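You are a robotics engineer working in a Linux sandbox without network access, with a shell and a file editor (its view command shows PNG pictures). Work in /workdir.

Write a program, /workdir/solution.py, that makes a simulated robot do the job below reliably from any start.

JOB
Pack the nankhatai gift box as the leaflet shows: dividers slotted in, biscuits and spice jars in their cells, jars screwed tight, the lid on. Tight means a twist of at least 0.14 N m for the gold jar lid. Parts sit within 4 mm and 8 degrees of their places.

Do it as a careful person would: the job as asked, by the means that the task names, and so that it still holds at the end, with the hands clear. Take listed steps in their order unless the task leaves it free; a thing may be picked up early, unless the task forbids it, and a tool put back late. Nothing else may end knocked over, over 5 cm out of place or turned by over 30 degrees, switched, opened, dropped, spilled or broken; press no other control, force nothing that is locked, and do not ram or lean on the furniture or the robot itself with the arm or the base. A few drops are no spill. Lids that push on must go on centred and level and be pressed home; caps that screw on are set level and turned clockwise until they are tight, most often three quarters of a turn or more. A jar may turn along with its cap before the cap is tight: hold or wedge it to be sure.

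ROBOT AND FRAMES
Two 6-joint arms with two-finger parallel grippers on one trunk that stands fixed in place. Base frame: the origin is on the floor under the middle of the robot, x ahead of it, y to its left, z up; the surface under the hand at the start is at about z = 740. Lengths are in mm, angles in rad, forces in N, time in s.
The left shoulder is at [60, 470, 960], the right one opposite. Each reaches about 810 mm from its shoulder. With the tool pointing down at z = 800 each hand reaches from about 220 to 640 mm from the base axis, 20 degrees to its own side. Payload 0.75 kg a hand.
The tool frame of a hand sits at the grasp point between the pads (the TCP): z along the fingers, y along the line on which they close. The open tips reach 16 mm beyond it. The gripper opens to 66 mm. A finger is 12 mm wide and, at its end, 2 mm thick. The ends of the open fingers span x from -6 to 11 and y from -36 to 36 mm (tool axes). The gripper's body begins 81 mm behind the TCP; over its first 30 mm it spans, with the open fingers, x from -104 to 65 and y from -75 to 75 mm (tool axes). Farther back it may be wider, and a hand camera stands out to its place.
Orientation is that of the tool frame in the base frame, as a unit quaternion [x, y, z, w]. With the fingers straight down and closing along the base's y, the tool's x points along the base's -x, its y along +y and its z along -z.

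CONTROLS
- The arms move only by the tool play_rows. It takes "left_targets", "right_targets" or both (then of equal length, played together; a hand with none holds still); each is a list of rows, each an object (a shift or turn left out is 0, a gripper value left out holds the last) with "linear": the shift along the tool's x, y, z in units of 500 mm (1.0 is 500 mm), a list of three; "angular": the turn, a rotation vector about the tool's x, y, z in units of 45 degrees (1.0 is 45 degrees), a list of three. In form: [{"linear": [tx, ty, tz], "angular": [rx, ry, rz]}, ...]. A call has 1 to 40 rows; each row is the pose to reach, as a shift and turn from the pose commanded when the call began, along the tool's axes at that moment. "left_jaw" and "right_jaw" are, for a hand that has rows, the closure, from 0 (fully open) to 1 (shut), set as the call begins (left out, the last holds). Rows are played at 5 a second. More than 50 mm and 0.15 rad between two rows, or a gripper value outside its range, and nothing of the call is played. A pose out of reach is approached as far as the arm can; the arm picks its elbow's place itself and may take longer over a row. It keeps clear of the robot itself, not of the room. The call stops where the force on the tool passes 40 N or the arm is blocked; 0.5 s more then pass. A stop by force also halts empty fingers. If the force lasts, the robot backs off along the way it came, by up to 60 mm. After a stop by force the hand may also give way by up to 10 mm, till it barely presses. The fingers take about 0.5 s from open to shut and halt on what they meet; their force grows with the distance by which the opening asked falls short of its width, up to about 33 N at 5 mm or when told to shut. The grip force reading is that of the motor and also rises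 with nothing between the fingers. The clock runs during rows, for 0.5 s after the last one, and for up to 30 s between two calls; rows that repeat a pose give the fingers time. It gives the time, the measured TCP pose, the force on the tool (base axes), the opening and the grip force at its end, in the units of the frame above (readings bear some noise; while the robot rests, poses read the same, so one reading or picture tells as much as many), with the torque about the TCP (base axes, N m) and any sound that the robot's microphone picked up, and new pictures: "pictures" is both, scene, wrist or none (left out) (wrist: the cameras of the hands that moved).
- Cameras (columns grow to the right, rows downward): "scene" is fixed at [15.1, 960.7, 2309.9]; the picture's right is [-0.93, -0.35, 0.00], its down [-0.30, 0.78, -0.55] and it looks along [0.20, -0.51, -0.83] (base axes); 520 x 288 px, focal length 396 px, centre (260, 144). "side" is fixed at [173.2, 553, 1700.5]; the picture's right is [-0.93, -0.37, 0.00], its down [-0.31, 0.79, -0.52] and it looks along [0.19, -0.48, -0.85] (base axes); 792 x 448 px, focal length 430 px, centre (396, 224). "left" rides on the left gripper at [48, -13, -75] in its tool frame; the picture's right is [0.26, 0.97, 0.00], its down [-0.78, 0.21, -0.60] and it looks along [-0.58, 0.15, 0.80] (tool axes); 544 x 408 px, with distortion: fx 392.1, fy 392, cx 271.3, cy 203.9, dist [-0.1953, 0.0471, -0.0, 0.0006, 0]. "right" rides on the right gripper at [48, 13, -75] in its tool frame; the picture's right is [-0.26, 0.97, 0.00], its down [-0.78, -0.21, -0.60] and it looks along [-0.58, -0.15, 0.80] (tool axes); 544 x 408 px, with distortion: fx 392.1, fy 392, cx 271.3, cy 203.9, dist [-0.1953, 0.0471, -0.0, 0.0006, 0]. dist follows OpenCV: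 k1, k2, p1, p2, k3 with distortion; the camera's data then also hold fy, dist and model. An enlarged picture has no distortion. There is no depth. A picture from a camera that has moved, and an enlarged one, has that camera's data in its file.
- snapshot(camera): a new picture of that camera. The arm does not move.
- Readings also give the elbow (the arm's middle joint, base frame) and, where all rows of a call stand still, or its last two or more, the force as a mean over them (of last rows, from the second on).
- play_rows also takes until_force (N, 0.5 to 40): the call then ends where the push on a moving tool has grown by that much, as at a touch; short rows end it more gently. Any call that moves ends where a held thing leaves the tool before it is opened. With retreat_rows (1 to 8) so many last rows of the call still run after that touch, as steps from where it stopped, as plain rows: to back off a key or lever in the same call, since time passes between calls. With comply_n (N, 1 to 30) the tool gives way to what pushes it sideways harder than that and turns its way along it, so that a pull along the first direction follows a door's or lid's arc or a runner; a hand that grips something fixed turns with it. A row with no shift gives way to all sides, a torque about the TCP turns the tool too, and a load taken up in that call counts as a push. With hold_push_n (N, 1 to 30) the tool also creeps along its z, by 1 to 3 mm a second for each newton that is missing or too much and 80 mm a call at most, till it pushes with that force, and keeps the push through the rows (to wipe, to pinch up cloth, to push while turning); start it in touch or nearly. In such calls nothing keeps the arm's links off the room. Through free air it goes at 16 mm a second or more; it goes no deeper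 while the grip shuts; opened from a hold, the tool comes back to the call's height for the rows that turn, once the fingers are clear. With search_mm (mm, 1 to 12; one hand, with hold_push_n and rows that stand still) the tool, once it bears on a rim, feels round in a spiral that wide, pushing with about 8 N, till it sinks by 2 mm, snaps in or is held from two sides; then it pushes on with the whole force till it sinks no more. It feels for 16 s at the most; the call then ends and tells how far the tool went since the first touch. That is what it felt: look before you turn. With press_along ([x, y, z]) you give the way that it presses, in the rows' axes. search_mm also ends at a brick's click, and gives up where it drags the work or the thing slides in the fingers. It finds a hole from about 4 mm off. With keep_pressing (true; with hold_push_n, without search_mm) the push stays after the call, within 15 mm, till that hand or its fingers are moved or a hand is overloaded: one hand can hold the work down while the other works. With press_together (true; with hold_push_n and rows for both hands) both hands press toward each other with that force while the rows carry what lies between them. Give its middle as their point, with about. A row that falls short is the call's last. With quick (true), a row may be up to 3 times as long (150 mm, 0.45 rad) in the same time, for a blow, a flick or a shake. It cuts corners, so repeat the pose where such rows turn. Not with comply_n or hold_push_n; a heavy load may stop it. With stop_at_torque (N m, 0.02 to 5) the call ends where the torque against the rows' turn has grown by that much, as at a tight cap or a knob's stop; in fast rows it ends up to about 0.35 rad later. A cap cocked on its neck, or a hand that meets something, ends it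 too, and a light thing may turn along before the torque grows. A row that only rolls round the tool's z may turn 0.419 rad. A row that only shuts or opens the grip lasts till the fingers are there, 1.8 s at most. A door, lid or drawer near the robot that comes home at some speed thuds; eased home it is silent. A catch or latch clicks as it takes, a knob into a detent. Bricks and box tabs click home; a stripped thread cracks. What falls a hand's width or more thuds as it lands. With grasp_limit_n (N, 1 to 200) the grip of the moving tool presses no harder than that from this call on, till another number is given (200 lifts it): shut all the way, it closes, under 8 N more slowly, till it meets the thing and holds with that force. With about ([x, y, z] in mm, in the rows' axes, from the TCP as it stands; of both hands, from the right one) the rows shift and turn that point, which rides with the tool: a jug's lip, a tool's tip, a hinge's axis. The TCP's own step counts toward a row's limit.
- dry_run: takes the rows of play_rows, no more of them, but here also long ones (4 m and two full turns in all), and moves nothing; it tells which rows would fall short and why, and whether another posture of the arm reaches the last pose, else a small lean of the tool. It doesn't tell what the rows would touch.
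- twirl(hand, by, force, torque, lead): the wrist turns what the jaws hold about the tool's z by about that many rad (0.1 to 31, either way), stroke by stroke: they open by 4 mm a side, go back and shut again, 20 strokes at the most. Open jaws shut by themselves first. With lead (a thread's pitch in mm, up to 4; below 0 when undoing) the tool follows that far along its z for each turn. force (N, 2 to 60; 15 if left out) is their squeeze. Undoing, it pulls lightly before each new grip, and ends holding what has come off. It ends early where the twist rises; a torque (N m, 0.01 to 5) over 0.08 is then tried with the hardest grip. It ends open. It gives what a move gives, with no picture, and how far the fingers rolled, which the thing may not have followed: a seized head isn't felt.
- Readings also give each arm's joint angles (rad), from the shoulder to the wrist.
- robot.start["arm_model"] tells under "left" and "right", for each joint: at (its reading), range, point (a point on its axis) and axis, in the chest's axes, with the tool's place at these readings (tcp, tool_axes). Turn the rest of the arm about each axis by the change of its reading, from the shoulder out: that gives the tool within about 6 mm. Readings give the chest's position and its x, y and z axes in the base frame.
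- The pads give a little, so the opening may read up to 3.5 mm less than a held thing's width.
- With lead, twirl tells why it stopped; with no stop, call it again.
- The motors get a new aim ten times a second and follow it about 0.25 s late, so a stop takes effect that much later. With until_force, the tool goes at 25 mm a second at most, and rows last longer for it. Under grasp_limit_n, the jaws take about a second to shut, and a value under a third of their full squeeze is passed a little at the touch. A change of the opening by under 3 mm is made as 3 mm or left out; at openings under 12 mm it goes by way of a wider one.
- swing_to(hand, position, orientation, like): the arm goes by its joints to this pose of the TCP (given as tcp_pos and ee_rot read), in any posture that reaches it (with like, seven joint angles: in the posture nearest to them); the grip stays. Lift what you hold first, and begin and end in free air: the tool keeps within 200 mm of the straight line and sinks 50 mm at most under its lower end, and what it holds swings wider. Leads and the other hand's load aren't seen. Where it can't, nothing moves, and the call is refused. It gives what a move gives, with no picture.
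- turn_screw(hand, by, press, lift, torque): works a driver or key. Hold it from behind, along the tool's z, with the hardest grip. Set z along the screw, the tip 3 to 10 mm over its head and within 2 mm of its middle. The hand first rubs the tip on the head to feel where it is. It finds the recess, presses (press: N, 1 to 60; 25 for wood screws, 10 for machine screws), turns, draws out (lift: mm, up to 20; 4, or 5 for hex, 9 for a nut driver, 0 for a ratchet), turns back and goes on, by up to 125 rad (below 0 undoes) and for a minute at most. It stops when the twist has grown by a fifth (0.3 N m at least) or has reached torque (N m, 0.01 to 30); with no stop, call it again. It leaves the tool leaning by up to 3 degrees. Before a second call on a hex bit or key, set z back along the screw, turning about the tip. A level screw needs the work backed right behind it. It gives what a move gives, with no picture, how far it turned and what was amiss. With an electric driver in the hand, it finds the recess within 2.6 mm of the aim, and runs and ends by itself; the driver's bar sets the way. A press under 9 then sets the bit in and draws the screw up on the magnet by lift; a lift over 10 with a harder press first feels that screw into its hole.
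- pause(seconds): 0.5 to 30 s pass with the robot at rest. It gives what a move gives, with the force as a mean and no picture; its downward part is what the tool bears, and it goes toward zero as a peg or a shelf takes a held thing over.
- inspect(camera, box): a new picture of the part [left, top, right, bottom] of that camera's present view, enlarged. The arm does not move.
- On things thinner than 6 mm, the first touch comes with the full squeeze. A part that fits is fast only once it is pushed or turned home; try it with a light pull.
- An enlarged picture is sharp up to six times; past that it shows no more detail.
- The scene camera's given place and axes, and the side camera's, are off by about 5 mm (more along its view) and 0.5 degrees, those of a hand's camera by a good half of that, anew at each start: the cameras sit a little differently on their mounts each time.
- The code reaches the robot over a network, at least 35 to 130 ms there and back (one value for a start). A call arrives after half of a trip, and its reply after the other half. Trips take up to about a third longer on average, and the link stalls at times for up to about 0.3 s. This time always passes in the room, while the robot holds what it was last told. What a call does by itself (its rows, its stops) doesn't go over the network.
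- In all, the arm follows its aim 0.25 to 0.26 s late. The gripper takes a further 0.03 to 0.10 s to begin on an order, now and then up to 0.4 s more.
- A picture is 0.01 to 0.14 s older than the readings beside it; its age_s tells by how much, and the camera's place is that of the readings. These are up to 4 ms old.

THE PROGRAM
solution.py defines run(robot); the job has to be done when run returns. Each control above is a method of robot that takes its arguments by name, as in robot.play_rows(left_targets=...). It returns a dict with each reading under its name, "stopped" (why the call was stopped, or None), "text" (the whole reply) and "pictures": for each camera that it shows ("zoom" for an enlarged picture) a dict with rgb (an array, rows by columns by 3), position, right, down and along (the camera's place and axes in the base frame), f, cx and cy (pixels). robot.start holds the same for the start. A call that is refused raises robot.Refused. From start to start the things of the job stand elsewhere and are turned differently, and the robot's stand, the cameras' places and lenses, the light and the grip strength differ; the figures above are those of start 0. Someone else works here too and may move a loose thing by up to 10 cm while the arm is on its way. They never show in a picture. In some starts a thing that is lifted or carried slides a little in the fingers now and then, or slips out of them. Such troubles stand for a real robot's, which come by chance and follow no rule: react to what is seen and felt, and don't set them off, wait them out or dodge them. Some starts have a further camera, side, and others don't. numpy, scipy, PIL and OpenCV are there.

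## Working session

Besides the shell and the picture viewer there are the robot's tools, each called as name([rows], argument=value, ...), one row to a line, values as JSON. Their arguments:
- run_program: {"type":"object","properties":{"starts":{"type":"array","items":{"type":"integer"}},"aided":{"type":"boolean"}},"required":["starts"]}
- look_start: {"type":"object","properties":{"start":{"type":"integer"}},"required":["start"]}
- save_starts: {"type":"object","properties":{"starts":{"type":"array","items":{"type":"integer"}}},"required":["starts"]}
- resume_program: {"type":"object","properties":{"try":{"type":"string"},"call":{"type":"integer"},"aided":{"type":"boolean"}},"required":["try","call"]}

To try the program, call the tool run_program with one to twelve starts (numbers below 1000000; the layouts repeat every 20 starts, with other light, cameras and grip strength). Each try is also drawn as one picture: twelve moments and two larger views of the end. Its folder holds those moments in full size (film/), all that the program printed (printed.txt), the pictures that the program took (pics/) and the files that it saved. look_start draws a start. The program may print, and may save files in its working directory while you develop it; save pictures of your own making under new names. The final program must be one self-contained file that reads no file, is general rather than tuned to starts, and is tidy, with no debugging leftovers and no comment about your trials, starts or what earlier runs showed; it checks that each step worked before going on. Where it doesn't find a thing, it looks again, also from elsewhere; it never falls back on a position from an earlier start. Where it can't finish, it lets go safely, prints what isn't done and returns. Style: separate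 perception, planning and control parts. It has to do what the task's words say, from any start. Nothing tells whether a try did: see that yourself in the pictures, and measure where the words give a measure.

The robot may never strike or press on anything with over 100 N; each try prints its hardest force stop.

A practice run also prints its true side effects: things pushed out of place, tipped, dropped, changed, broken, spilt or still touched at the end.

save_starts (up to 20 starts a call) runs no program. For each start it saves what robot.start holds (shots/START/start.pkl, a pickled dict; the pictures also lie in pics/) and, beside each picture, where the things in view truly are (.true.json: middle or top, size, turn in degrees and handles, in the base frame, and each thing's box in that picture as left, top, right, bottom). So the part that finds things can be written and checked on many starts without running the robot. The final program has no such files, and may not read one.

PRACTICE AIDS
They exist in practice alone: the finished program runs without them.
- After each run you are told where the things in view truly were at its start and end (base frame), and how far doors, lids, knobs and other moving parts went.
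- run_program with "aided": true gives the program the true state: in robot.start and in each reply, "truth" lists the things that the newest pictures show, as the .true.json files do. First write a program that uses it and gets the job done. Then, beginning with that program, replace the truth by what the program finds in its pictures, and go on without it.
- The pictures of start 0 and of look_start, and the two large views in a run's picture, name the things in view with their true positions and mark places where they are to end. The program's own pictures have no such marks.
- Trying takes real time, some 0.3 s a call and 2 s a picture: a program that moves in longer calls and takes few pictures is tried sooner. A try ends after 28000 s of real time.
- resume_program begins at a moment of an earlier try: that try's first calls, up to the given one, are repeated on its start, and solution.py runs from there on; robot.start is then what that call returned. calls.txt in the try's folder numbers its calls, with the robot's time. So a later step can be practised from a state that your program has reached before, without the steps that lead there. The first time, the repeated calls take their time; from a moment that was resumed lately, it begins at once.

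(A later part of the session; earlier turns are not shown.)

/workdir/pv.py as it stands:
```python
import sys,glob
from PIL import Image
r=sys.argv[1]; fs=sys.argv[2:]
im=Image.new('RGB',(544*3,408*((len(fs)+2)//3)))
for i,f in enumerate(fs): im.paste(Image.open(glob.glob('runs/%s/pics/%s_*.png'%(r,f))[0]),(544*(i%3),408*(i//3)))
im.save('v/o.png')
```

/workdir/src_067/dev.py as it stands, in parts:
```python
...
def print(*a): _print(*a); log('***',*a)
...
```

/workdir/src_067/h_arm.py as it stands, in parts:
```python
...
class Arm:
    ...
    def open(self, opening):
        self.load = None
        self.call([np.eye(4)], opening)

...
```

View /workdir/runs/067_start469/film.png

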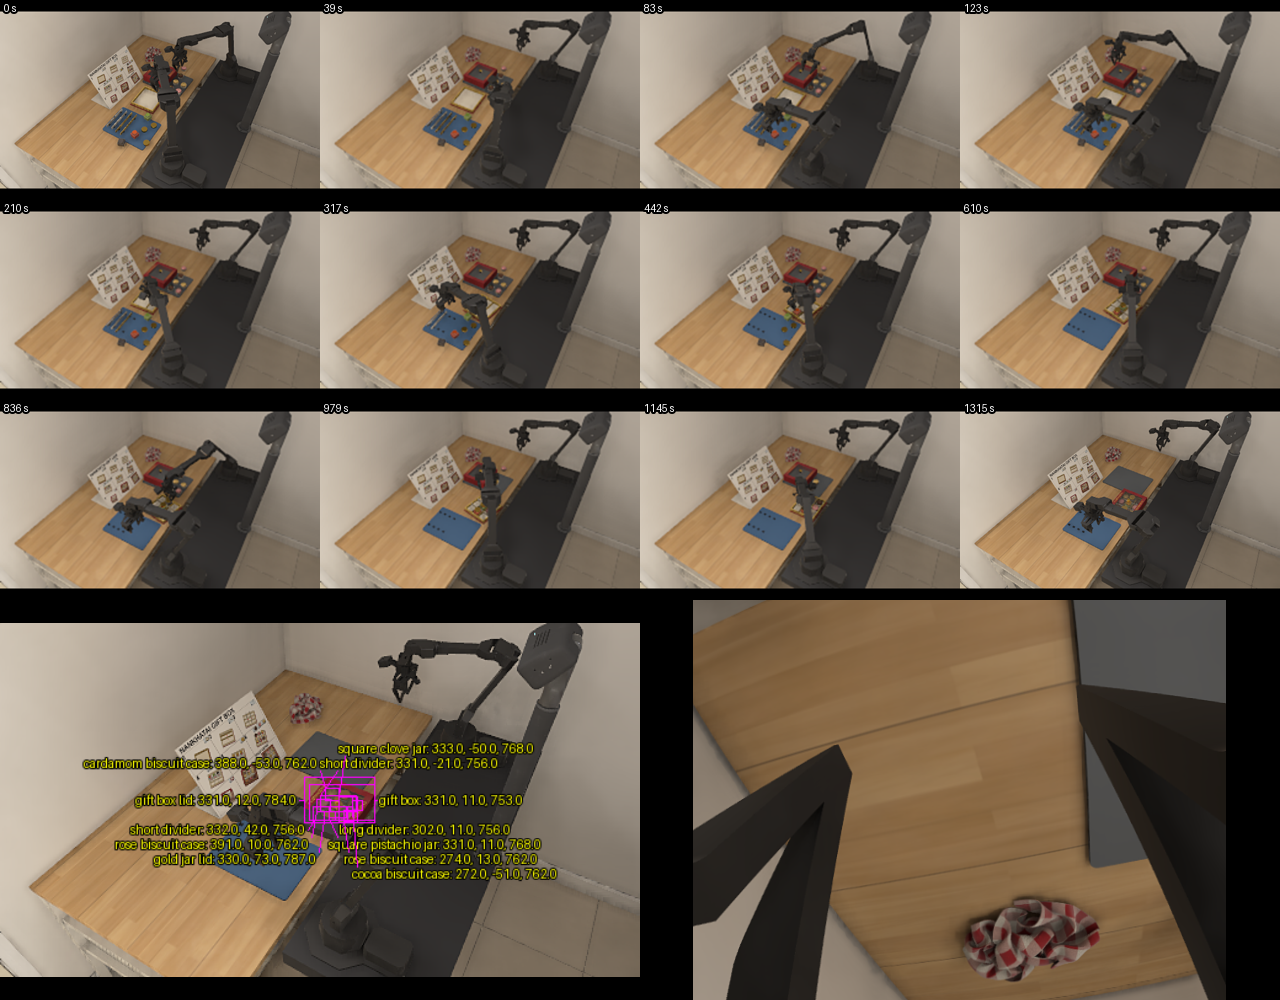

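```bash
cd /workdir && python3 - <<'EOF'
import glob
from PIL import Image, ImageDraw
ims=[]
for r in (464,466,469):
    fs=sorted(glob.glob(f'runs/067_start{r}/pics/*.png'))
    print(r,[f.split('/')[-1][:-4] for f in fs[-18:]])
    ims.append((r,fs))
im=Image.new('RGB',(544*3,408*2))
for i,(r,fs) in enumerate(ims):
    for j,k in enumerate((-14,-1)):
        p=Image.open(fs[k]).convert('RGB'); ImageDraw.Draw(p).text((5,5),f'{r} {fs[k].split("/")[-1]}',fill=(255,255,0)); im.paste(p,(544*i,408*j))
im.save('v/o.png')
EOF
head -3 runs/067_start469/calls.txt | cut -c1-200; cat runs/067_start469/printed.txt; grep -v "play_rows\|snapshot" runs/067_start469/calls.txt | head; ls runs/067_start469/pics/*.png | sed 's/.*\///; s/.png//' | tail -62 | tr '\n' ' '
```

```text
464 ['795_left', '798_left', '808_left', '810_left', '813_right', '815_right', '817_right', '819_right', '821_right', '823_right', '825_right', '827_right', '829_right', '831_right', '833_right', '835_right', '841_right', '853_right']
466 ['701_right', '710_right', '712_right', '714_right', '716_right', '718_right', '720_right', '722_right', '724_right', '726_right', '728_right', '730_right', '732_right', '734_right', '736_right', '738_right', '744_right', '757_right']
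469 ['753_right', '755_right', '757_right', '760_left', '762_left', '764_left', '766_left', '768_left', '770_left', '772_left', '774_left', '776_left', '779_left', '781_left', '784_right', '786_right', '792_right', '803_right']
1 3.2 s play_rows
2 5.7 s play_rows
3 5.8 s snapshot
The rose biscuit isn't in its place.
Trouble: the left hand has shut to 33.1 mm instead of 43.5 mm.
The rose biscuit isn't in its place.
Trouble: stopped in row 2 (left hand): the held thing left the tool; the commanded pose is now the measured one.
The box is packed and closed.
566_right 568_right 570_right 572_right 578_right 587_right 589_right 593_left 595_left 603_left 606_right 608_right 614_right 622_right 625_right 627_right 630_left 632_left 642_left 644_left 646_left 657_left 659_left 661_left 664_left 666_left 668_left 682_left 684_left 686_left 688_left 690_left 692_left 704_left 706_left 709_right 711_right 717_right 727_right 729_right 731_right 733_right 735_right 743_right 753_right 755_right 757_right 760_left 762_left 764_left 766_left 768_left 770_left 772_left 774_left 776_left 779_left 781_left 784_right 786_right 792_right 803_right 
```

View /workdir/v/o.png

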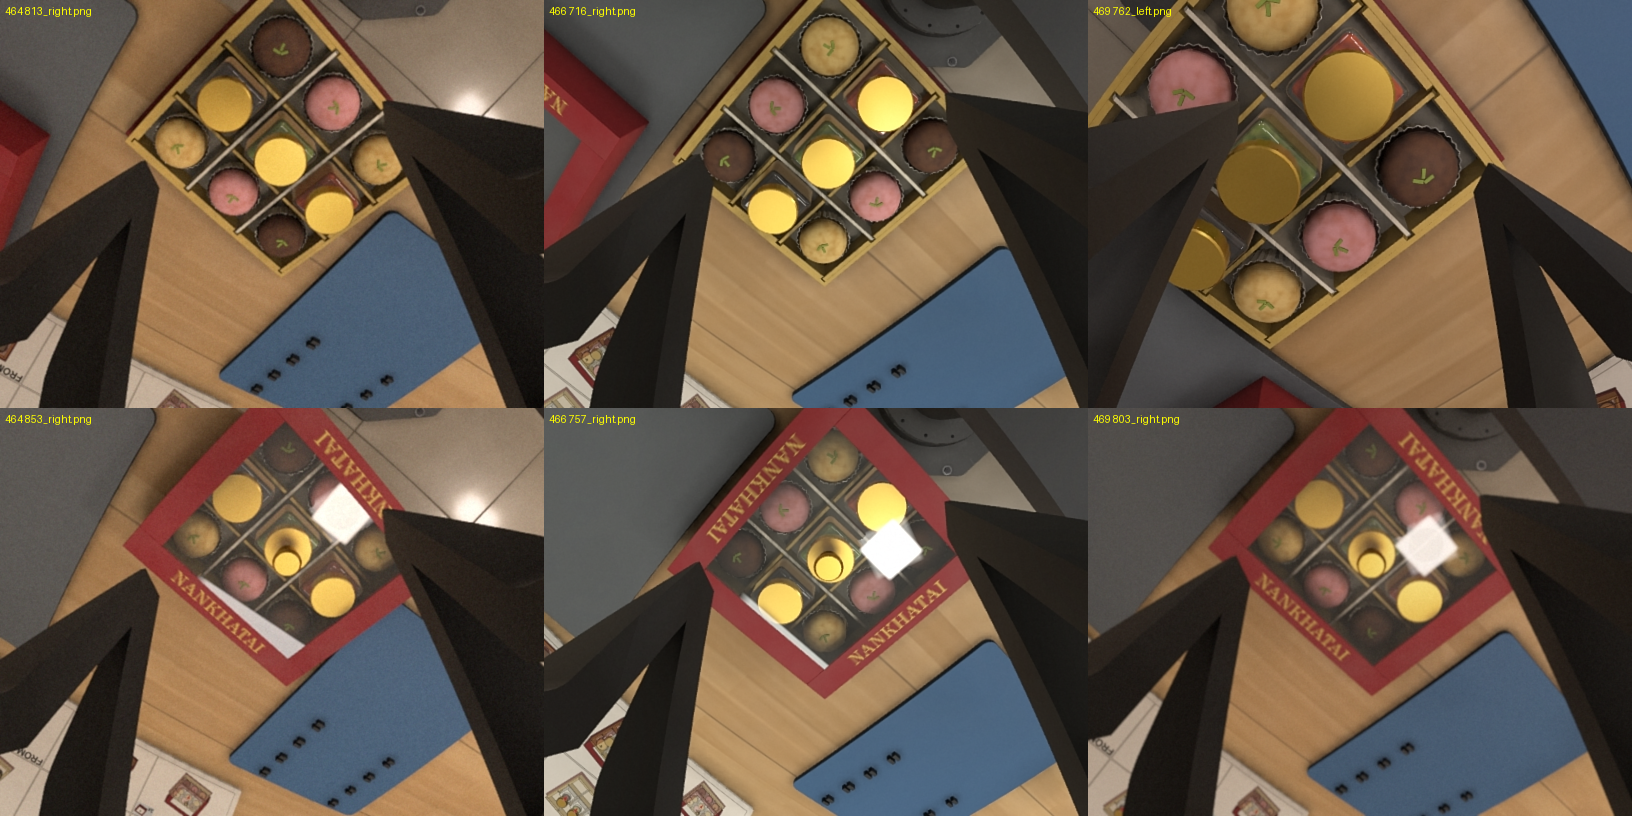

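run_program(starts=[472,473,474,475,476,477,478,479])

```text
start 472: the program ran to its end; ended at 1263 s after 737 calls; force stops 0; side effects: none; picture: runs/068_start472/film.png
truly, at the start (base frame, mm): gift box middle [466.0, 42.0, 753.0], turned -86.0 degrees; long divider middle [480.0, 300.0, 758.0], turned -90.0 degrees; long divider middle [520.0, 300.0, 758.0], turned -90.0 degrees; short divider middle [560.0, 300.0, 758.0], turned -90.0 degrees; short divider middle [600.0, 300.0, 758.0], turned -90.0 degrees; square saffron jar middle [367.0, 318.0, 770.0], turned -8.0 degrees; square pistachio jar middle [418.0, 238.0, 770.0], turned -96.0 degrees; square clove jar middle [435.0, 398.0, 770.0], turned -96.0 degrees; cardamom biscuit case middle [387.0, -255.0, 764.0], turned -90.0 degrees; rose biscuit case middle [317.0, -173.0, 764.0], turned -90.0 degrees; cocoa biscuit case middle [385.0, -349.0, 764.0], turned -120.0 degrees; cocoa biscuit case middle [431.0, -136.0, 764.0], turned -128.0 degrees; rose biscuit case middle [317.0, -439.0, 756.0], turned -71.0 degrees; cardamom biscuit case middle [317.0, -255.0, 764.0], turned -90.0 degrees; gift box lid middle [554.0, -335.0, 785.0], turned -76.0 degrees; gold jar lid middle [311.0, 450.0, 746.0], turned 91.0 degrees
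truly, at the end (base frame, mm): gift box middle [348.0, -18.0, 753.0], turned 0.0 degrees; long divider middle [347.0, -47.0, 756.0], turned 0.0 degrees; long divider middle [348.0, 11.0, 756.0], turned 0.0 degrees; short divider middle [317.0, -18.0, 756.0], turned 90.0 degrees; short divider middle [379.0, -18.0, 756.0], turned 90.0 degrees; square saffron jar middle [284.0, -18.0, 768.0], turned 91.0 degrees; square pistachio jar middle [348.0, -17.0, 768.0], turned -180.0 degrees; square clove jar middle [411.0, -19.0, 768.0], turned 4.0 degrees; cardamom biscuit case middle [285.0, -75.0, 762.0], turned -76.0 degrees; rose biscuit case middle [348.0, -75.0, 762.0], turned 1.0 degrees; cocoa biscuit case middle [285.0, 41.0, 762.0], turned -74.0 degrees; cocoa biscuit case middle [409.0, -76.0, 762.0], turned -37.0 degrees; rose biscuit case middle [350.0, 41.0, 762.0], turned -136.0 degrees; cardamom biscuit case middle [410.0, 41.0, 762.0], turned 19.0 degrees; gift box lid middle [348.0, -17.0, 784.0], turned -1.0 degrees; gold jar lid middle [348.0, -17.0, 787.0], turned -179.0 degrees
The long divider has caught on something.
The clove jar isn't in its place.
Trouble: the cardamom biscuit is no longer where it was.
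The box is packed and closed.

start 473: the program ran to its end; ended at 1142 s after 688 calls; force stops 0; side effects: none; picture: runs/068_start473/film.png
truly, at the start (base frame, mm): gift box middle [465.0, 86.0, 753.0], turned -90.0 degrees; long divider middle [480.0, 350.0, 758.0], turned -90.0 degrees; long divider middle [520.0, 350.0, 758.0], turned -90.0 degrees; short divider middle [560.0, 350.0, 758.0], turned -90.0 degrees; short divider middle [600.0, 350.0, 758.0], turned -90.0 degrees; square saffron jar middle [428.0, 346.0, 770.0], turned -72.0 degrees; square pistachio jar middle [292.0, 331.0, 770.0], turned 178.0 degrees; square clove jar middle [410.0, 430.0, 770.0], turned -90.0 degrees; cardamom biscuit case middle [385.0, -183.0, 764.0], turned -94.0 degrees; rose biscuit case middle [321.0, -97.0, 764.0], turned -94.0 degrees; cocoa biscuit case middle [301.0, -278.0, 764.0], turned 15.0 degrees; cocoa biscuit case middle [391.0, -101.0, 764.0], turned -94.0 degrees; rose biscuit case middle [382.0, -373.0, 756.0], turned 16.0 degrees; cardamom biscuit case middle [294.0, -181.0, 764.0], turned 1.0 degrees; gift box lid middle [530.0, -193.0, 786.0], turned -94.0 degrees; gold jar lid middle [299.0, 407.0, 754.0], turned -78.0 degrees
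truly, at the end (base frame, mm): gift box middle [333.0, 68.0, 753.0], turned -89.0 degrees; long divider middle [362.0, 68.0, 756.0], turned -89.0 degrees; long divider middle [304.0, 67.0, 756.0], turned -89.0 degrees; short divider middle [333.0, 99.0, 756.0], turned 1.0 degrees; short divider middle [334.0, 36.0, 756.0], turned 1.0 degrees; square saffron jar middle [332.0, 132.0, 768.0], turned -88.0 degrees; square pistachio jar middle [332.0, 68.0, 768.0], turned -180.0 degrees; square clove jar middle [335.0, 5.0, 768.0], turned -88.0 degrees; rose biscuit case middle [391.0, 67.0, 762.0], turned -168.0 degrees; cocoa biscuit case middle [277.0, 3.0, 762.0], turned -2.0 degrees; cocoa biscuit case middle [391.0, 133.0, 762.0], turned 87.0 degrees; rose biscuit case middle [276.0, 65.0, 762.0], turned 46.0 degrees; cardamom biscuit case middle [393.0, 6.0, 762.0], turned -102.0 degrees; gift box lid middle [334.0, 69.0, 784.0], turned -89.0 degrees; gold jar lid middle [335.0, 5.0, 787.0], turned -116.0 degrees; gold jar lid middle [332.0, 132.0, 787.0], turned 136.0 degrees
The pistachio jar isn't in its place.
The box is packed and closed.

start 474: the program ran to its end; ended at 1180 s after 707 calls; force stops 0; side effects: none; picture: runs/068_start474/film.png
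truly, at the start (base frame, mm): gift box middle [454.0, -60.0, 753.0], turned -178.0 degrees; long divider middle [476.0, 240.0, 758.0], turned -91.0 degrees; long divider middle [516.0, 239.0, 758.0], turned -91.0 degrees; short divider middle [556.0, 238.0, 758.0], turned -91.0 degrees; short divider middle [596.0, 237.0, 758.0], turned -91.0 degrees; square saffron jar middle [296.0, 401.0, 762.0], turned 34.0 degrees; square pistachio jar middle [421.0, 144.0, 770.0], turned 137.0 degrees; square clove jar middle [457.0, 402.0, 762.0], turned 85.0 degrees; cardamom biscuit case middle [467.0, -456.0, 756.0], turned -6.0 degrees; rose biscuit case middle [306.0, -230.0, 764.0], turned -40.0 degrees; cocoa biscuit case middle [385.0, -419.0, 764.0], turned -100.0 degrees; cocoa biscuit case middle [393.0, -247.0, 764.0], turned -97.0 degrees; rose biscuit case middle [310.0, -482.0, 756.0], turned -149.0 degrees; cardamom biscuit case middle [317.0, -305.0, 764.0], turned -90.0 degrees; gift box lid middle [532.0, -305.0, 786.0], turned -90.0 degrees; gold jar lid middle [382.0, 343.0, 754.0], turned 20.0 degrees
truly, at the end (base frame, mm): gift box middle [342.0, -61.0, 753.0], turned -178.0 degrees; long divider middle [341.0, -32.0, 756.0], turned 2.0 degrees; long divider middle [343.0, -91.0, 756.0], turned 2.0 degrees; short divider middle [312.0, -62.0, 756.0], turned -88.0 degrees; short divider middle [374.0, -61.0, 756.0], turned -88.0 degrees; square saffron jar middle [280.0, -63.0, 768.0], turned 1.0 degrees; square pistachio jar middle [343.0, -63.0, 768.0], turned 93.0 degrees; square clove jar middle [403.0, -61.0, 768.0], turned -178.0 degrees; cardamom biscuit case middle [403.0, -1.0, 762.0], turned -19.0 degrees; rose biscuit case middle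 [343.0, -120.0, 762.0], turned -37.0 degrees; cocoa biscuit case middle [406.0, -115.0, 762.0], turned -70.0 degrees; cocoa biscuit case middle [278.0, -5.0, 762.0], turned -51.0 degrees; rose biscuit case middle [339.0, -4.0, 762.0], turned -87.0 degrees; cardamom biscuit case middle [281.0, -120.0, 762.0], turned -72.0 degrees; gift box lid middle [343.0, -61.0, 784.0], turned 2.0 degrees; gold jar lid middle [403.0, -61.0, 787.0], turned 133.0 degrees
The saffron jar isn't in its place.
The box is packed and closed.

start 475: the program ran to its end; ended at 1285 s after 755 calls; force stops 0; side effects: none; picture: runs/068_start475/film.png
truly, at the start (base frame, mm): gift box middle [597.0, 98.0, 753.0], turned -90.0 degrees; long divider middle [530.0, 350.0, 758.0], turned -90.0 degrees; long divider middle [570.0, 350.0, 758.0], turned -90.0 degrees; short divider middle [610.0, 350.0, 758.0], turned -90.0 degrees; short divider middle [650.0, 350.0, 758.0], turned -90.0 degrees; square saffron jar middle [361.0, 507.0, 762.0], turned 129.0 degrees; square pistachio jar middle [463.0, 294.0, 770.0], turned -11.0 degrees; square clove jar middle [483.0, 369.0, 770.0], turned -75.0 degrees; cardamom biscuit case middle [442.0, -196.0, 764.0], turned -94.0 degrees; rose biscuit case middle [378.0, -109.0, 764.0], turned -94.0 degrees; cocoa biscuit case middle [356.0, -309.0, 764.0], turned -74.0 degrees; cocoa biscuit case middle [448.0, -115.0, 764.0], turned -94.0 degrees; rose biscuit case middle [520.0, -361.0, 756.0], turned 115.0 degrees; cardamom biscuit case middle [372.0, -191.0, 764.0], turned -94.0 degrees; gift box lid middle [586.0, -207.0, 786.0], turned -94.0 degrees; gold jar lid middle [485.0, 473.0, 753.0], turned -167.0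 degrees
truly, at the end (base frame, mm): gift box middle [384.0, 47.0, 753.0], turned 179.0 degrees; long divider middle [383.0, 18.0, 756.0], turned 179.0 degrees; long divider middle [384.0, 76.0, 756.0], turned 179.0 degrees; short divider middle [415.0, 46.0, 756.0], turned -91.0 degrees; short divider middle [353.0, 47.0, 756.0], turned -91.0 degrees; square saffron jar middle [446.0, 45.0, 768.0], turned -1.0 degrees; square pistachio jar middle [384.0, 47.0, 768.0], turned -91.0 degrees; square clove jar middle [323.0, 47.0, 768.0], turned 179.0 degrees; cardamom biscuit case middle [320.0, -10.0, 762.0], turned -66.0 degrees; rose biscuit case middle [386.0, 106.0, 762.0], turned 85.0 degrees; cocoa biscuit case middle [324.0, 105.0, 762.0], turned -151.0 degrees; cocoa biscuit case middle [445.0, -12.0, 762.0], turned -20.0 degrees; rose biscuit case middle [383.0, -12.0, 762.0], turned 114.0 degrees; cardamom biscuit case middle [448.0, 103.0, 762.0], turned 85.0 degrees; gift box lid middle [384.0, 48.0, 784.0], turned -1.0 degrees; gold jar lid middle [446.0, 45.0, 787.0], turned 1.0 degrees
The long divider has caught on something.
Trouble: the clove jar is no longer where it was.
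The saffron jar isn't in its place.
The box is packed and closed.

start 476: the program ran to its end; ended at 1409 s after 800 calls; force stops 0; side effects: none; picture: runs/068_start476/film.png
truly, at the start (base frame, mm): gift box middle [533.0, 95.0, 753.0], turned 6.0 degrees; long divider middle [530.0, 350.0, 758.0], turned -90.0 degrees; long divider middle [570.0, 350.0, 758.0], turned -90.0 degrees; short divider middle [610.0, 350.0, 758.0], turned -90.0 degrees; short divider middle [650.0, 350.0, 758.0], turned -90.0 degrees; square saffron jar middle [385.0, 505.0, 762.0], turned 34.0 degrees; square pistachio jar middle [326.0, 418.0, 767.0], turned -91.0 degrees; square clove jar middle [460.0, 430.0, 770.0], turned -90.0 degrees; cardamom biscuit case middle [349.0, -325.0, 764.0], turned -159.0 degrees; rose biscuit case middle [331.0, -130.0, 763.0], turned 95.0 degrees; cocoa biscuit case middle [502.0, -368.0, 756.0], turned 107.0 degrees; cocoa biscuit case middle [437.0, -123.0, 764.0], turned -90.0 degrees; rose biscuit case middle [437.0, -287.0, 764.0], turned -90.0 degrees; cardamom biscuit case middle [367.0, -205.0, 764.0], turned -90.0 degrees; gift box lid middle [582.0, -205.0, 786.0], turned -90.0 degrees; gold jar lid middle [544.0, 499.0, 746.0], turned 60.0 degrees
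truly, at the end (base frame, mm): gift box middle [383.0, 35.0, 753.0], turned 88.0 degrees; long divider middle [355.0, 37.0, 756.0], turned 88.0 degrees; long divider middle [413.0, 35.0, 756.0], turned 88.0 degrees; short divider middle [383.0, 4.0, 756.0], turned -1.0 degrees; short divider middle [384.0, 67.0, 756.0], turned 179.0 degrees; square saffron jar middle [384.0, 99.0, 768.0], turned 0.0 degrees; square pistachio jar middle [384.0, 36.0, 768.0], turned -90.0 degrees; square clove jar middle [382.0, -27.0, 768.0], turned -92.0 degrees; cardamom biscuit case middle [327.0, 100.0, 762.0], turned -134.0 degrees; rose biscuit case middle [324.0, 38.0, 762.0], turned -55.0 degrees; cocoa biscuit case middle [324.0, -25.0, 762.0], turned 104.0 degrees; cocoa biscuit case middle [442.0, 97.0, 762.0], turned 14.0 degrees; rose biscuit case middle [440.0, 35.0, 762.0], turned 13.0 degrees; cardamom biscuit case middle [438.0, -28.0, 762.0], turned -1.0 degrees; gift box lid middle [382.0, 34.0, 784.0], turned -92.0 degrees; gold jar lid middle [384.0, 99.0, 787.0], turned 81.0 degrees
Trouble: stopped in row 15 (right hand): the held thing left the tool; the commanded pose is now the measured one.
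Trouble: the cardamom biscuit is no longer where it was.
The cardamom biscuit isn't in its place.
Trouble: the box lid isn't seen clearly.
The box is packed and closed.

start 477: the program ran to its end; ended at 1694 s after 977 calls; force stops 0; side effects: gf box on the floor; picture: runs/068_start477/film.png
truly, at the start (base frame, mm): gift box middle [454.0, -64.0, 753.0], turned 14.0 degrees; long divider middle [530.0, 200.0, 758.0], turned -90.0 degrees; long divider middle [570.0, 200.0, 758.0], turned -90.0 degrees; short divider middle [610.0, 200.0, 758.0], turned -90.0 degrees; short divider middle [650.0, 200.0, 758.0], turned -90.0 degrees; square saffron jar middle [469.0, 248.0, 770.0], turned -79.0 degrees; square pistachio jar middle [460.0, 120.0, 770.0], turned -90.0 degrees; square clove jar middle [547.0, 353.0, 762.0], turned -83.0 degrees; cardamom biscuit case middle [444.0, -338.0, 764.0], turned -92.0 degrees; rose biscuit case middle [376.0, -254.0, 764.0], turned -92.0 degrees; cocoa biscuit case middle [423.0, -529.0, 756.0], turned 108.0 degrees; cocoa biscuit case middle [446.0, -256.0, 764.0], turned -92.0 degrees; rose biscuit case middle [402.0, -428.0, 764.0], turned 132.0 degrees; cardamom biscuit case middle [374.0, -336.0, 764.0], turned -92.0 degrees; gift box lid middle [589.0, -343.0, 786.0], turned -92.0 degrees; gold jar lid middle [473.0, 405.0, 746.0], turned -56.0 degrees
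truly, at the end (base frame, mm): gift box middle [264.0, -118.0, 45.0], turned -168.0 degrees; long divider middle [249.0, -105.0, 3.0], turned -128.0 degrees; long divider middle [232.0, -145.0, 1.0], turned -146.0 degrees; short divider middle [611.0, 193.0, 766.0], turned -89.0 degrees; short divider middle [650.0, 201.0, 766.0], turned -90.0 degrees; square saffron jar middle [466.0, 248.0, 770.0], turned -79.0 degrees; square pistachio jar middle [457.0, 121.0, 770.0], turned -90.0 degrees; square clove jar middle [547.0, 353.0, 762.0], turned -83.0 degrees; cardamom biscuit case middle [444.0, -338.0, 764.0], turned -92.0 degrees; rose biscuit case middle [376.0, -254.0, 764.0], turned -92.0 degrees; cocoa biscuit case middle [423.0, -529.0, 756.0], turned 108.0 degrees; cocoa biscuit case middle [446.0, -256.0, 764.0], turned -92.0 degrees; rose biscuit case middle [402.0, -428.0, 764.0], turned 132.0 degrees; cardamom biscuit case middle [374.0, -336.0, 764.0], turned -92.0 degrees; gift box lid middle [589.0, -343.0, 786.0], turned -92.0 degrees; gold jar lid middle [473.0, 405.0, 746.0], turned -56.0 degrees
s not to be found.
Trouble: the short divider is out of reach.
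More trouble: the box is not to be found.
Trouble: what looks like the short divider is out of reach.
More trouble: the box is not to be found.
Trouble: the short divider is out of reach.
More trouble: the box is not to be found.
Trouble: the short divider is no longer where it was.
More trouble: the box is not to be found.
Trouble: what looks like the short divider is out of reach.
More trouble: the box is not to be found.
Trouble: the short divider is no longer where it was.
More trouble: the box is not to be found.
Trouble: what looks like the short divider is out of reach.
More trouble: the box is not to be found.
Trouble: the short divider is out of reach.
More trouble: the box is not to be found.
Trouble: what looks like the short divider is out of reach.
More trouble: the box is not to be found.
Trouble: what looks like the short divider is out of reach.
More trouble: the box is not to be found.
Trouble: the short divider is out of reach.
More trouble: the box is not to be found.
Trouble: the short divider is no longer where it was.
More trouble: the box is not to be found.
Trouble: what looks like the short divider is out of reach.
More trouble: the box is not to be found.
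Trouble: the short divider is out of reach.
More trouble: the box is not to be found.
Trouble: what looks like the short divider is out of reach.
More trouble: the box is not to be found.
Trouble: what looks like the short divider is out of reach.
More trouble: the box is not to be found.
Trouble: the short divider is out of reach.
More trouble: the box is not to be found.
Trouble: the short divider is no longer where it was.
More trouble: the box is not to be found.
Trouble: what looks like the short divider is out of reach.
More trouble: the box is not to be found.
Trouble: the short divider is out of reach.
More trouble: the box is not to be found.
Trouble: the short divider is out of reach.
More trouble: the box is not to be found.
Not done: short divider in its place; short divider in its place; saffron jar in its place; pistachio jar in its place; clove jar in its place; lid on the saffron jar; lid on the pistachio jar; lid on the clove jar; saffron jar screwed tight; pistachio jar screwed tight; clove jar screwed tight; cocoa biscuit in its place; rose biscuit in its place; cardamom biscuit in its place; cardamom biscuit in its place; rose biscuit in its place; cocoa biscuit in its place; box lid in its place.

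start 478: the program ran to its end; ended at 1274 s after 747 calls; force stops 2, the hardest at 40 N; side effects: none; picture: runs/068_start478/film.png
truly, at the start (base frame, mm): gift box middle [595.0, 75.0, 753.0], turned -90.0 degrees; long divider middle [580.0, 350.0, 758.0], turned -90.0 degrees; long divider middle [620.0, 350.0, 758.0], turned -90.0 degrees; short divider middle [660.0, 350.0, 758.0], turned -90.0 degrees; short divider middle [700.0, 350.0, 758.0], turned -90.0 degrees; square saffron jar middle [617.0, 500.0, 764.0], turned 111.0 degrees; square pistachio jar middle [500.0, 218.0, 767.0], turned -97.0 degrees; square clove jar middle [533.0, 382.0, 770.0], turned -91.0 degrees; cardamom biscuit case middle [507.0, -384.0, 756.0], turned -106.0 degrees; rose biscuit case middle [379.0, -139.0, 763.0], turned -175.0 degrees; cocoa biscuit case middle [420.0, -380.0, 756.0], turned 113.0 degrees; cocoa biscuit case middle [487.0, -123.0, 764.0], turned -90.0 degrees; rose biscuit case middle [638.0, -316.0, 764.0], turned 122.0 degrees; cardamom biscuit case middle [404.0, -284.0, 764.0], turned 4.0 degrees; gift box lid middle [643.0, -149.0, 785.0], turned -91.0 degrees; gold jar lid middle [401.0, 374.0, 754.0], turned 72.0 degrees
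truly, at the end (base frame, mm): gift box middle [435.0, 41.0, 753.0], turned -92.0 degrees; long divider middle [406.0, 42.0, 756.0], turned -92.0 degrees; long divider middle [464.0, 39.0, 756.0], turned -92.0 degrees; short divider middle [436.0, 72.0, 756.0], turned -2.0 degrees; short divider middle [434.0, 10.0, 756.0], turned -2.0 degrees; square saffron jar middle [437.0, 102.0, 768.0], turned 88.0 degrees; square pistachio jar middle [435.0, 42.0, 768.0], turned 178.0 degrees; square clove jar middle [433.0, -22.0, 768.0], turned 88.0 degrees; cardamom biscuit case middle [379.0, 105.0, 762.0], turned -95.0 degrees; rose biscuit case middle [493.0, 39.0, 762.0], turned -138.0 degrees; cocoa biscuit case middle [494.0, 102.0, 762.0], turned -39.0 degrees; cocoa biscuit case middle [375.0, -20.0, 762.0], turned -92.0 degrees; rose biscuit case middle [378.0, 43.0, 762.0], turned 151.0 degrees; cardamom biscuit case middle [490.0, -24.0, 762.0], turned 107.0 degrees; gift box lid middle [437.0, 41.0, 784.0], turned -92.0 degrees; gold jar lid middle [435.0, 42.0, 787.0], turned 76.0 degrees
Trouble: stopped in row 6 (left hand): the force on the tool passed its limit at 40 N (the readings are from after the stop); the commanded pose is now the measured one.
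Trouble: the left hand has shut to 14.0 mm instead of 2.5 mm.
Trouble: the left hand has shut to 0.0 mm instead of 2.5 mm.
More trouble: stopped in row 10 (left hand): the force on the tool passed its limit at 40 N (the readings are from after the stop); the commanded pose is now the measured one.
Trouble: the cardamom biscuit is no longer where it was.
The box is packed and closed.

start 479: the program ran to its end; ended at 1240 s after 728 calls; force stops 0; side effects: none; picture: runs/068_start479/film.png
truly, at the start (base frame, mm): gift box middle [477.0, 35.0, 753.0], turned -94.0 degrees; long divider middle [480.0, 300.0, 758.0], turned -90.0 degrees; long divider middle [520.0, 300.0, 758.0], turned -90.0 degrees; short divider middle [560.0, 300.0, 758.0], turned -90.0 degrees; short divider middle [600.0, 300.0, 758.0], turned -90.0 degrees; square saffron jar middle [403.0, 379.0, 770.0], turned 81.0 degrees; square pistachio jar middle [424.0, 197.0, 770.0], turned 44.0 degrees; square clove jar middle [316.0, 438.0, 766.0], turned 176.0 degrees; cardamom biscuit case middle [386.0, -239.0, 764.0], turned -89.0 degrees; rose biscuit case middle [315.0, -158.0, 764.0], turned -89.0 degrees; cocoa biscuit case middle [441.0, -404.0, 756.0], turned 106.0 degrees; cocoa biscuit case middle [385.0, -157.0, 764.0], turned -89.0 degrees; rose biscuit case middle [347.0, -373.0, 762.0], turned 112.0 degrees; cardamom biscuit case middle [313.0, -260.0, 764.0], turned -59.0 degrees; gift box lid middle [531.0, -236.0, 786.0], turned -89.0 degrees; gold jar lid middle [399.0, 454.0, 746.0], turned -109.0 degrees
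truly, at the end (base frame, mm): gift box middle [343.0, 9.0, 753.0], turned -88.0 degrees; long divider middle [313.0, 9.0, 756.0], turned -88.0 degrees; long divider middle [372.0, 10.0, 756.0], turned -88.0 degrees; short divider middle [341.0, 41.0, 756.0], turned 3.0 degrees; short divider middle [344.0, -22.0, 756.0], turned -178.0 degrees; square saffron jar middle [338.0, 72.0, 768.0], turned 94.0 degrees; square pistachio jar middle [342.0, 10.0, 768.0], turned 94.0 degrees; square clove jar middle [346.0, -53.0, 768.0], turned 3.0 degrees; cardamom biscuit case middle [283.0, 70.0, 762.0], turned -72.0 degrees; rose biscuit case middle [285.0, 6.0, 762.0], turned -87.0 degrees; cocoa biscuit case middle [287.0, -56.0, 762.0], turned 138.0 degrees; cocoa biscuit case middle [397.0, 73.0, 762.0], turned 124.0 degrees; rose biscuit case middle [399.0, 11.0, 762.0], turned -130.0 degrees; cardamom biscuit case middle [402.0, -52.0, 762.0], turned -56.0 degrees; gift box lid middle [343.0, 10.0, 784.0], turned -88.0 degrees; gold jar lid middle [346.0, -53.0, 787.0], turned 87.0 degrees
Trouble: the clove jar is no longer where it was.
The cocoa biscuit has caught on something.
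The box is packed and closed.
```

```bash
cd /workdir && python3 pv.py 067_start469 644 659 664 668 684 692
```

```text
(no output)
```

View /workdir/v/o.png

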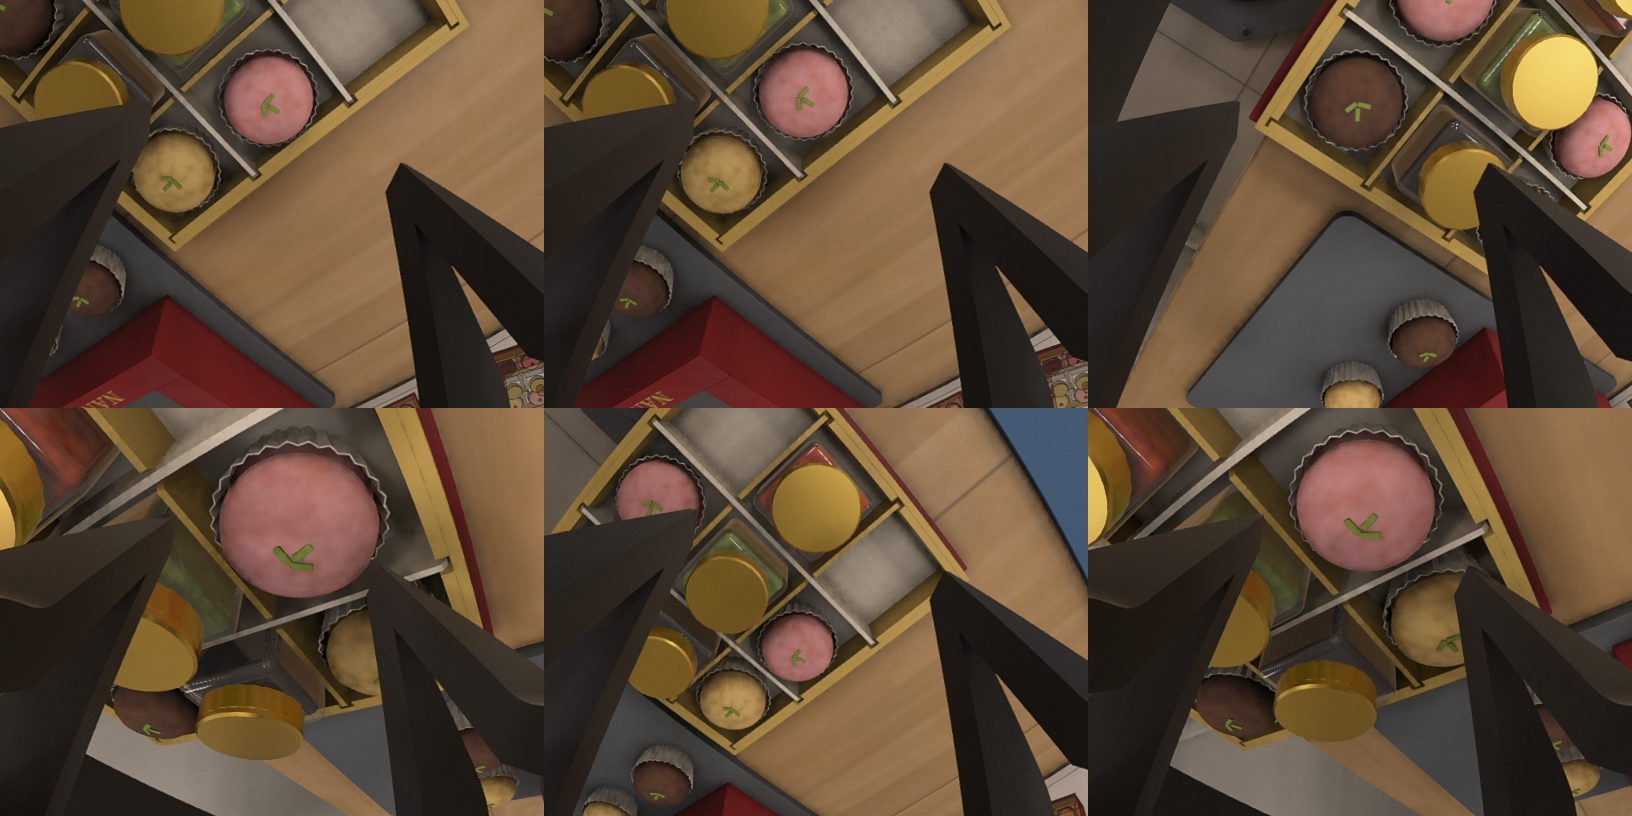

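```bash
cd /workdir && head -12 runs/068_start477/printed.txt | cut -c1-200; ls runs/068_start477/pics/*.png | sed 's/.*\///; s/.png//' | sed -n 40,70p | tr '\n' ' '; cat > ends068.txt <<'EOF'
472: gift box middle [348.0, -18.0, 753.0], turned 0.0 degrees; long divider middle [347.0, -47.0, 756.0], turned 0.0 degrees; long divider middle [348.0, 11.0, 756.0], turned 0.0 degrees; short divider middle [317.0, -18.0, 756.0], turned 90.0 degrees; short divider middle [379.0, -18.0, 756.0], turned 90.0 degrees; square saffron jar middle [284.0, -18.0, 768.0], turned 91.0 degrees; square pistachio jar middle [348.0, -17.0, 768.0], turned -180.0 degrees; square clove jar middle [411.0, -19.0, 768.0], turned 4.0 degrees; cardamom biscuit case middle [285.0, -75.0, 762.0], turned -76.0 degrees; rose biscuit case middle [348.0, -75.0, 762.0], turned 1.0 degrees; cocoa biscuit case middle [285.0, 41.0, 762.0], turned -74.0 degrees; cocoa biscuit case middle [409.0, -76.0, 762.0], turned -37.0 degrees; rose biscuit case middle [350.0, 41.0, 762.0], turned -136.0 degrees; cardamom biscuit case middle [410.0, 41.0, 762.0], turned 19.0 degrees; gift box lid middle [348.0, -17.0, 784.0], turned -1.0 degrees; gold jar lid middle [348.0, -17.0, 787.0], turned -179.0 degrees
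473: gift box middle [333.0, 68.0, 753.0], turned -89.0 degrees; long divider middle [362.0, 68.0, 756.0], turned -89.0 degrees; long divider middle [304.0, 67.0, 756.0], turned -89.0 degrees; short divider middle [333.0, 99.0, 756.0], turned 1.0 degrees; short divider middle [334.0, 36.0, 756.0], turned 1.0 degrees; square saffron jar middle [332.0, 132.0, 768.0], turned -88.0 degrees; square pistachio jar middle [332.0, 68.0, 768.0], turned -180.0 degrees; square clove jar middle [335.0, 5.0, 768.0], turned -88.0 degrees; rose biscuit case middle [391.0, 67.0, 762.0], turned -168.0 degrees; cocoa biscuit case middle [277.0, 3.0, 762.0], turned -2.0 degrees; cocoa biscuit case middle [391.0, 133.0, 762.0], turned 87.0 degrees; rose biscuit case middle [276.0, 65.0, 762.0], turned 46.0 degrees; cardamom biscuit case middle [393.0, 6.0, 762.0], turned -102.0 degrees; gift box lid middle [334.0, 69.0, 784.0], turned -89.0 degrees; gold jar lid middle [335.0, 5.0, 787.0], turned -116.0 degrees; gold jar lid middle [332.0, 132.0, 787.0], turned 136.0 degrees
474: gift box middle [342.0, -61.0, 753.0], turned -178.0 degrees; long divider middle [341.0, -32.0, 756.0], turned 2.0 degrees; long divider middle [343.0, -91.0, 756.0], turned 2.0 degrees; short divider middle [312.0, -62.0, 756.0], turned -88.0 degrees; short divider middle [374.0, -61.0, 756.0], turned -88.0 degrees; square saffron jar middle [280.0, -63.0, 768.0], turned 1.0 degrees; square pistachio jar middle [343.0, -63.0, 768.0], turned 93.0 degrees; square clove jar middle [403.0, -61.0, 768.0], turned -178.0 degrees; cardamom biscuit case middle [403.0, -1.0, 762.0], turned -19.0 degrees; rose biscuit case middle [343.0, -120.0, 762.0], turned -37.0 degrees; cocoa biscuit case middle [406.0, -115.0, 762.0],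 turned -70.0 degrees; cocoa biscuit case middle [278.0, -5.0, 762.0], turned -51.0 degrees; rose biscuit case middle [339.0, -4.0, 762.0], turned -87.0 degrees; cardamom biscuit case middle [281.0, -120.0, 762.0], turned -72.0 degrees; gift box lid middle [343.0, -61.0, 784.0], turned 2.0 degrees; gold jar lid middle [403.0, -61.0, 787.0], turned 133.0 degrees
475: gift box middle [384.0, 47.0, 753.0], turned 179.0 degrees; long divider middle [383.0, 18.0, 756.0], turned 179.0 degrees; long divider middle [384.0, 76.0, 756.0], turned 179.0 degrees; short divider middle [415.0, 46.0, 756.0], turned -91.0 degrees; short divider middle [353.0, 47.0, 756.0], turned -91.0 degrees; square saffron jar middle [446.0, 45.0, 768.0], turned -1.0 degrees; square pistachio jar middle [384.0, 47.0, 768.0], turned -91.0 degrees; square clove jar middle [323.0, 47.0, 768.0], turned 179.0 degrees; cardamom biscuit case middle [320.0, -10.0, 762.0], turned -66.0 degrees; rose biscuit case middle [386.0, 106.0, 762.0], turned 85.0 degrees; cocoa biscuit case middle [324.0, 105.0, 762.0], turned -151.0 degrees; cocoa biscuit case middle [445.0, -12.0, 762.0], turned -20.0 degrees; rose biscuit case middle [383.0, -12.0, 762.0], turned 114.0 degrees; cardamom biscuit case middle [448.0, 103.0, 762.0], turned 85.0 degrees; gift box lid middle [384.0, 48.0, 784.0], turned -1.0 degrees; gold jar lid middle [446.0, 45.0, 787.0], turned 1.0 degrees
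476: gift box middle [383.0, 35.0, 753.0], turned 88.0 degrees; long divider middle [355.0, 37.0, 756.0], turned 88.0 degrees; long divider middle [413.0, 35.0, 756.0], turned 88.0 degrees; short divider middle [383.0, 4.0, 756.0], turned -1.0 degrees; short divider middle [384.0, 67.0, 756.0], turned 179.0 degrees; square saffron jar middle [384.0, 99.0, 768.0], turned 0.0 degrees; square pistachio jar middle [384.0, 36.0, 768.0], turned -90.0 degrees; square clove jar middle [382.0, -27.0, 768.0], turned -92.0 degrees; cardamom biscuit case middle [327.0, 100.0, 762.0], turned -134.0 degrees; rose biscuit case middle [324.0, 38.0, 762.0], turned -55.0 degrees; cocoa biscuit case middle [324.0, -25.0, 762.0], turned 104.0 degrees; cocoa biscuit case middle [442.0, 97.0, 762.0], turned 14.0 degrees; rose biscuit case middle [440.0, 35.0, 762.0], turned 13.0 degrees; cardamom biscuit case middle [438.0, -28.0, 762.0], turned -1.0 degrees; gift box lid middle [382.0, 34.0, 784.0], turned -92.0 degrees; gold jar lid middle [384.0, 99.0, 787.0], turned 81.0 degrees
478: gift box middle [435.0, 41.0, 753.0], turned -92.0 degrees; long divider middle [406.0, 42.0, 756.0], turned -92.0 degrees; long divider middle [464.0, 39.0, 756.0], turned -92.0 degrees; short divider middle [436.0, 72.0, 756.0], turned -2.0 degrees; short divider middle [434.0, 10.0, 756.0], turned -2.0 degrees; square saffron jar middle [437.0, 102.0, 768.0], turned 88.0 degrees; square pistachio jar middle [435.0, 42.0, 768.0], turned 178.0 degrees; square clove jar middle [433.0, -22.0, 768.0], turned 88.0 degrees; cardamom biscuit case middle [379.0, 105.0, 762.0], turned -95.0 degrees; rose biscuit case middle [493.0, 39.0, 762.0], turned -138.0 degrees; cocoa biscuit case middle [494.0, 102.0, 762.0],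 turned -39.0 degrees; cocoa biscuit case middle [375.0, -20.0, 762.0], turned -92.0 degrees; rose biscuit case middle [378.0, 43.0, 762.0], turned 151.0 degrees; cardamom biscuit case middle [490.0, -24.0, 762.0], turned 107.0 degrees; gift box lid middle [437.0, 41.0, 784.0], turned -92.0 degrees; gold jar lid middle [435.0, 42.0, 787.0], turned 76.0 degrees
479: gift box middle [343.0, 9.0, 753.0], turned -88.0 degrees; long divider middle [313.0, 9.0, 756.0], turned -88.0 degrees; long divider middle [372.0, 10.0, 756.0], turned -88.0 degrees; short divider middle [341.0, 41.0, 756.0], turned 3.0 degrees; short divider middle [344.0, -22.0, 756.0], turned -178.0 degrees; square saffron jar middle [338.0, 72.0, 768.0], turned 94.0 degrees; square pistachio jar middle [342.0, 10.0, 768.0], turned 94.0 degrees; square clove jar middle [346.0, -53.0, 768.0], turned 3.0 degrees; cardamom biscuit case middle [283.0, 70.0, 762.0], turned -72.0 degrees; rose biscuit case middle [285.0, 6.0, 762.0], turned -87.0 degrees; cocoa biscuit case middle [287.0, -56.0, 762.0], turned 138.0 degrees; cocoa biscuit case middle [397.0, 73.0, 762.0], turned 124.0 degrees; rose biscuit case middle [399.0, 11.0, 762.0], turned -130.0 degrees; cardamom biscuit case middle [402.0, -52.0, 762.0], turned -56.0 degrees; gift box lid middle [343.0, 10.0, 784.0], turned -88.0 degrees; gold jar lid middle [346.0, -53.0, 787.0], turned 87.0 degrees
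EOF
echo; python3 ev.py - < ends068.txt
python3 - <<'EOF'
import glob
from PIL import Image, ImageDraw
fs=sorted(glob.glob('runs/068_start477/pics/*.png'),key=lambda f:int(f.split('/')[-1].split('_')[0]))
fs=[f for f in fs if int(f.split('/')[-1].split('_')[0])>0][40:70]
im=Image.new('RGB',(320*6,240*5))
for i,f in enumerate(fs):
    p=Image.open(f).convert('RGB').resize((320,240)); ImageDraw.Draw(p).text((5,5),f.split('/')[-1],fill=(255,255,0)); im.paste(p,(320*(i%6),240*(i//6)))
im.save('v/o.png')
EOF
```

```text
Trouble: the box is not to be found.
More trouble: the box is not to be found.
Trouble: the box is not to be found.
More trouble: the box is not to be found.
Trouble: the short divider is no longer where it was.
More trouble: the box is not to be found.
Trouble: the box is not to be found.
More trouble: the box is not to be found.
Trouble: the short divider is out of reach.
More trouble: the box is not to be found.
Trouble: what looks like the short divider is out of reach.
More trouble: the box is not to be found.
094_right 097_right 099_right 1005_right 1007_right 1009_right 1011_right 1013_right 1015_right 1017_right 101_right 1020_right 1027_right 1029_right 1031_right 1033_right 1035_right 1037_right 103_right 106_right 108_right 111_right 113_right 122_right 126_left 129_left 135_left 149_left 151_left 154_left 156_left 
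0 n 16 worst 2.5 rose, turn 4 []
1 n 16 worst 2.2 cocoa, turn 1 []
2 n 16 worst 2.6 jar lid, turn 1 []
3 n 16 worst 1.8 clove, turn 0 []
4 n 16 worst 2.1 rose, turn 2 []
5 n 16 worst 2.0 box lid, turn 0 []
6 n 16 worst 2.9 saffron, turn 2 []
```

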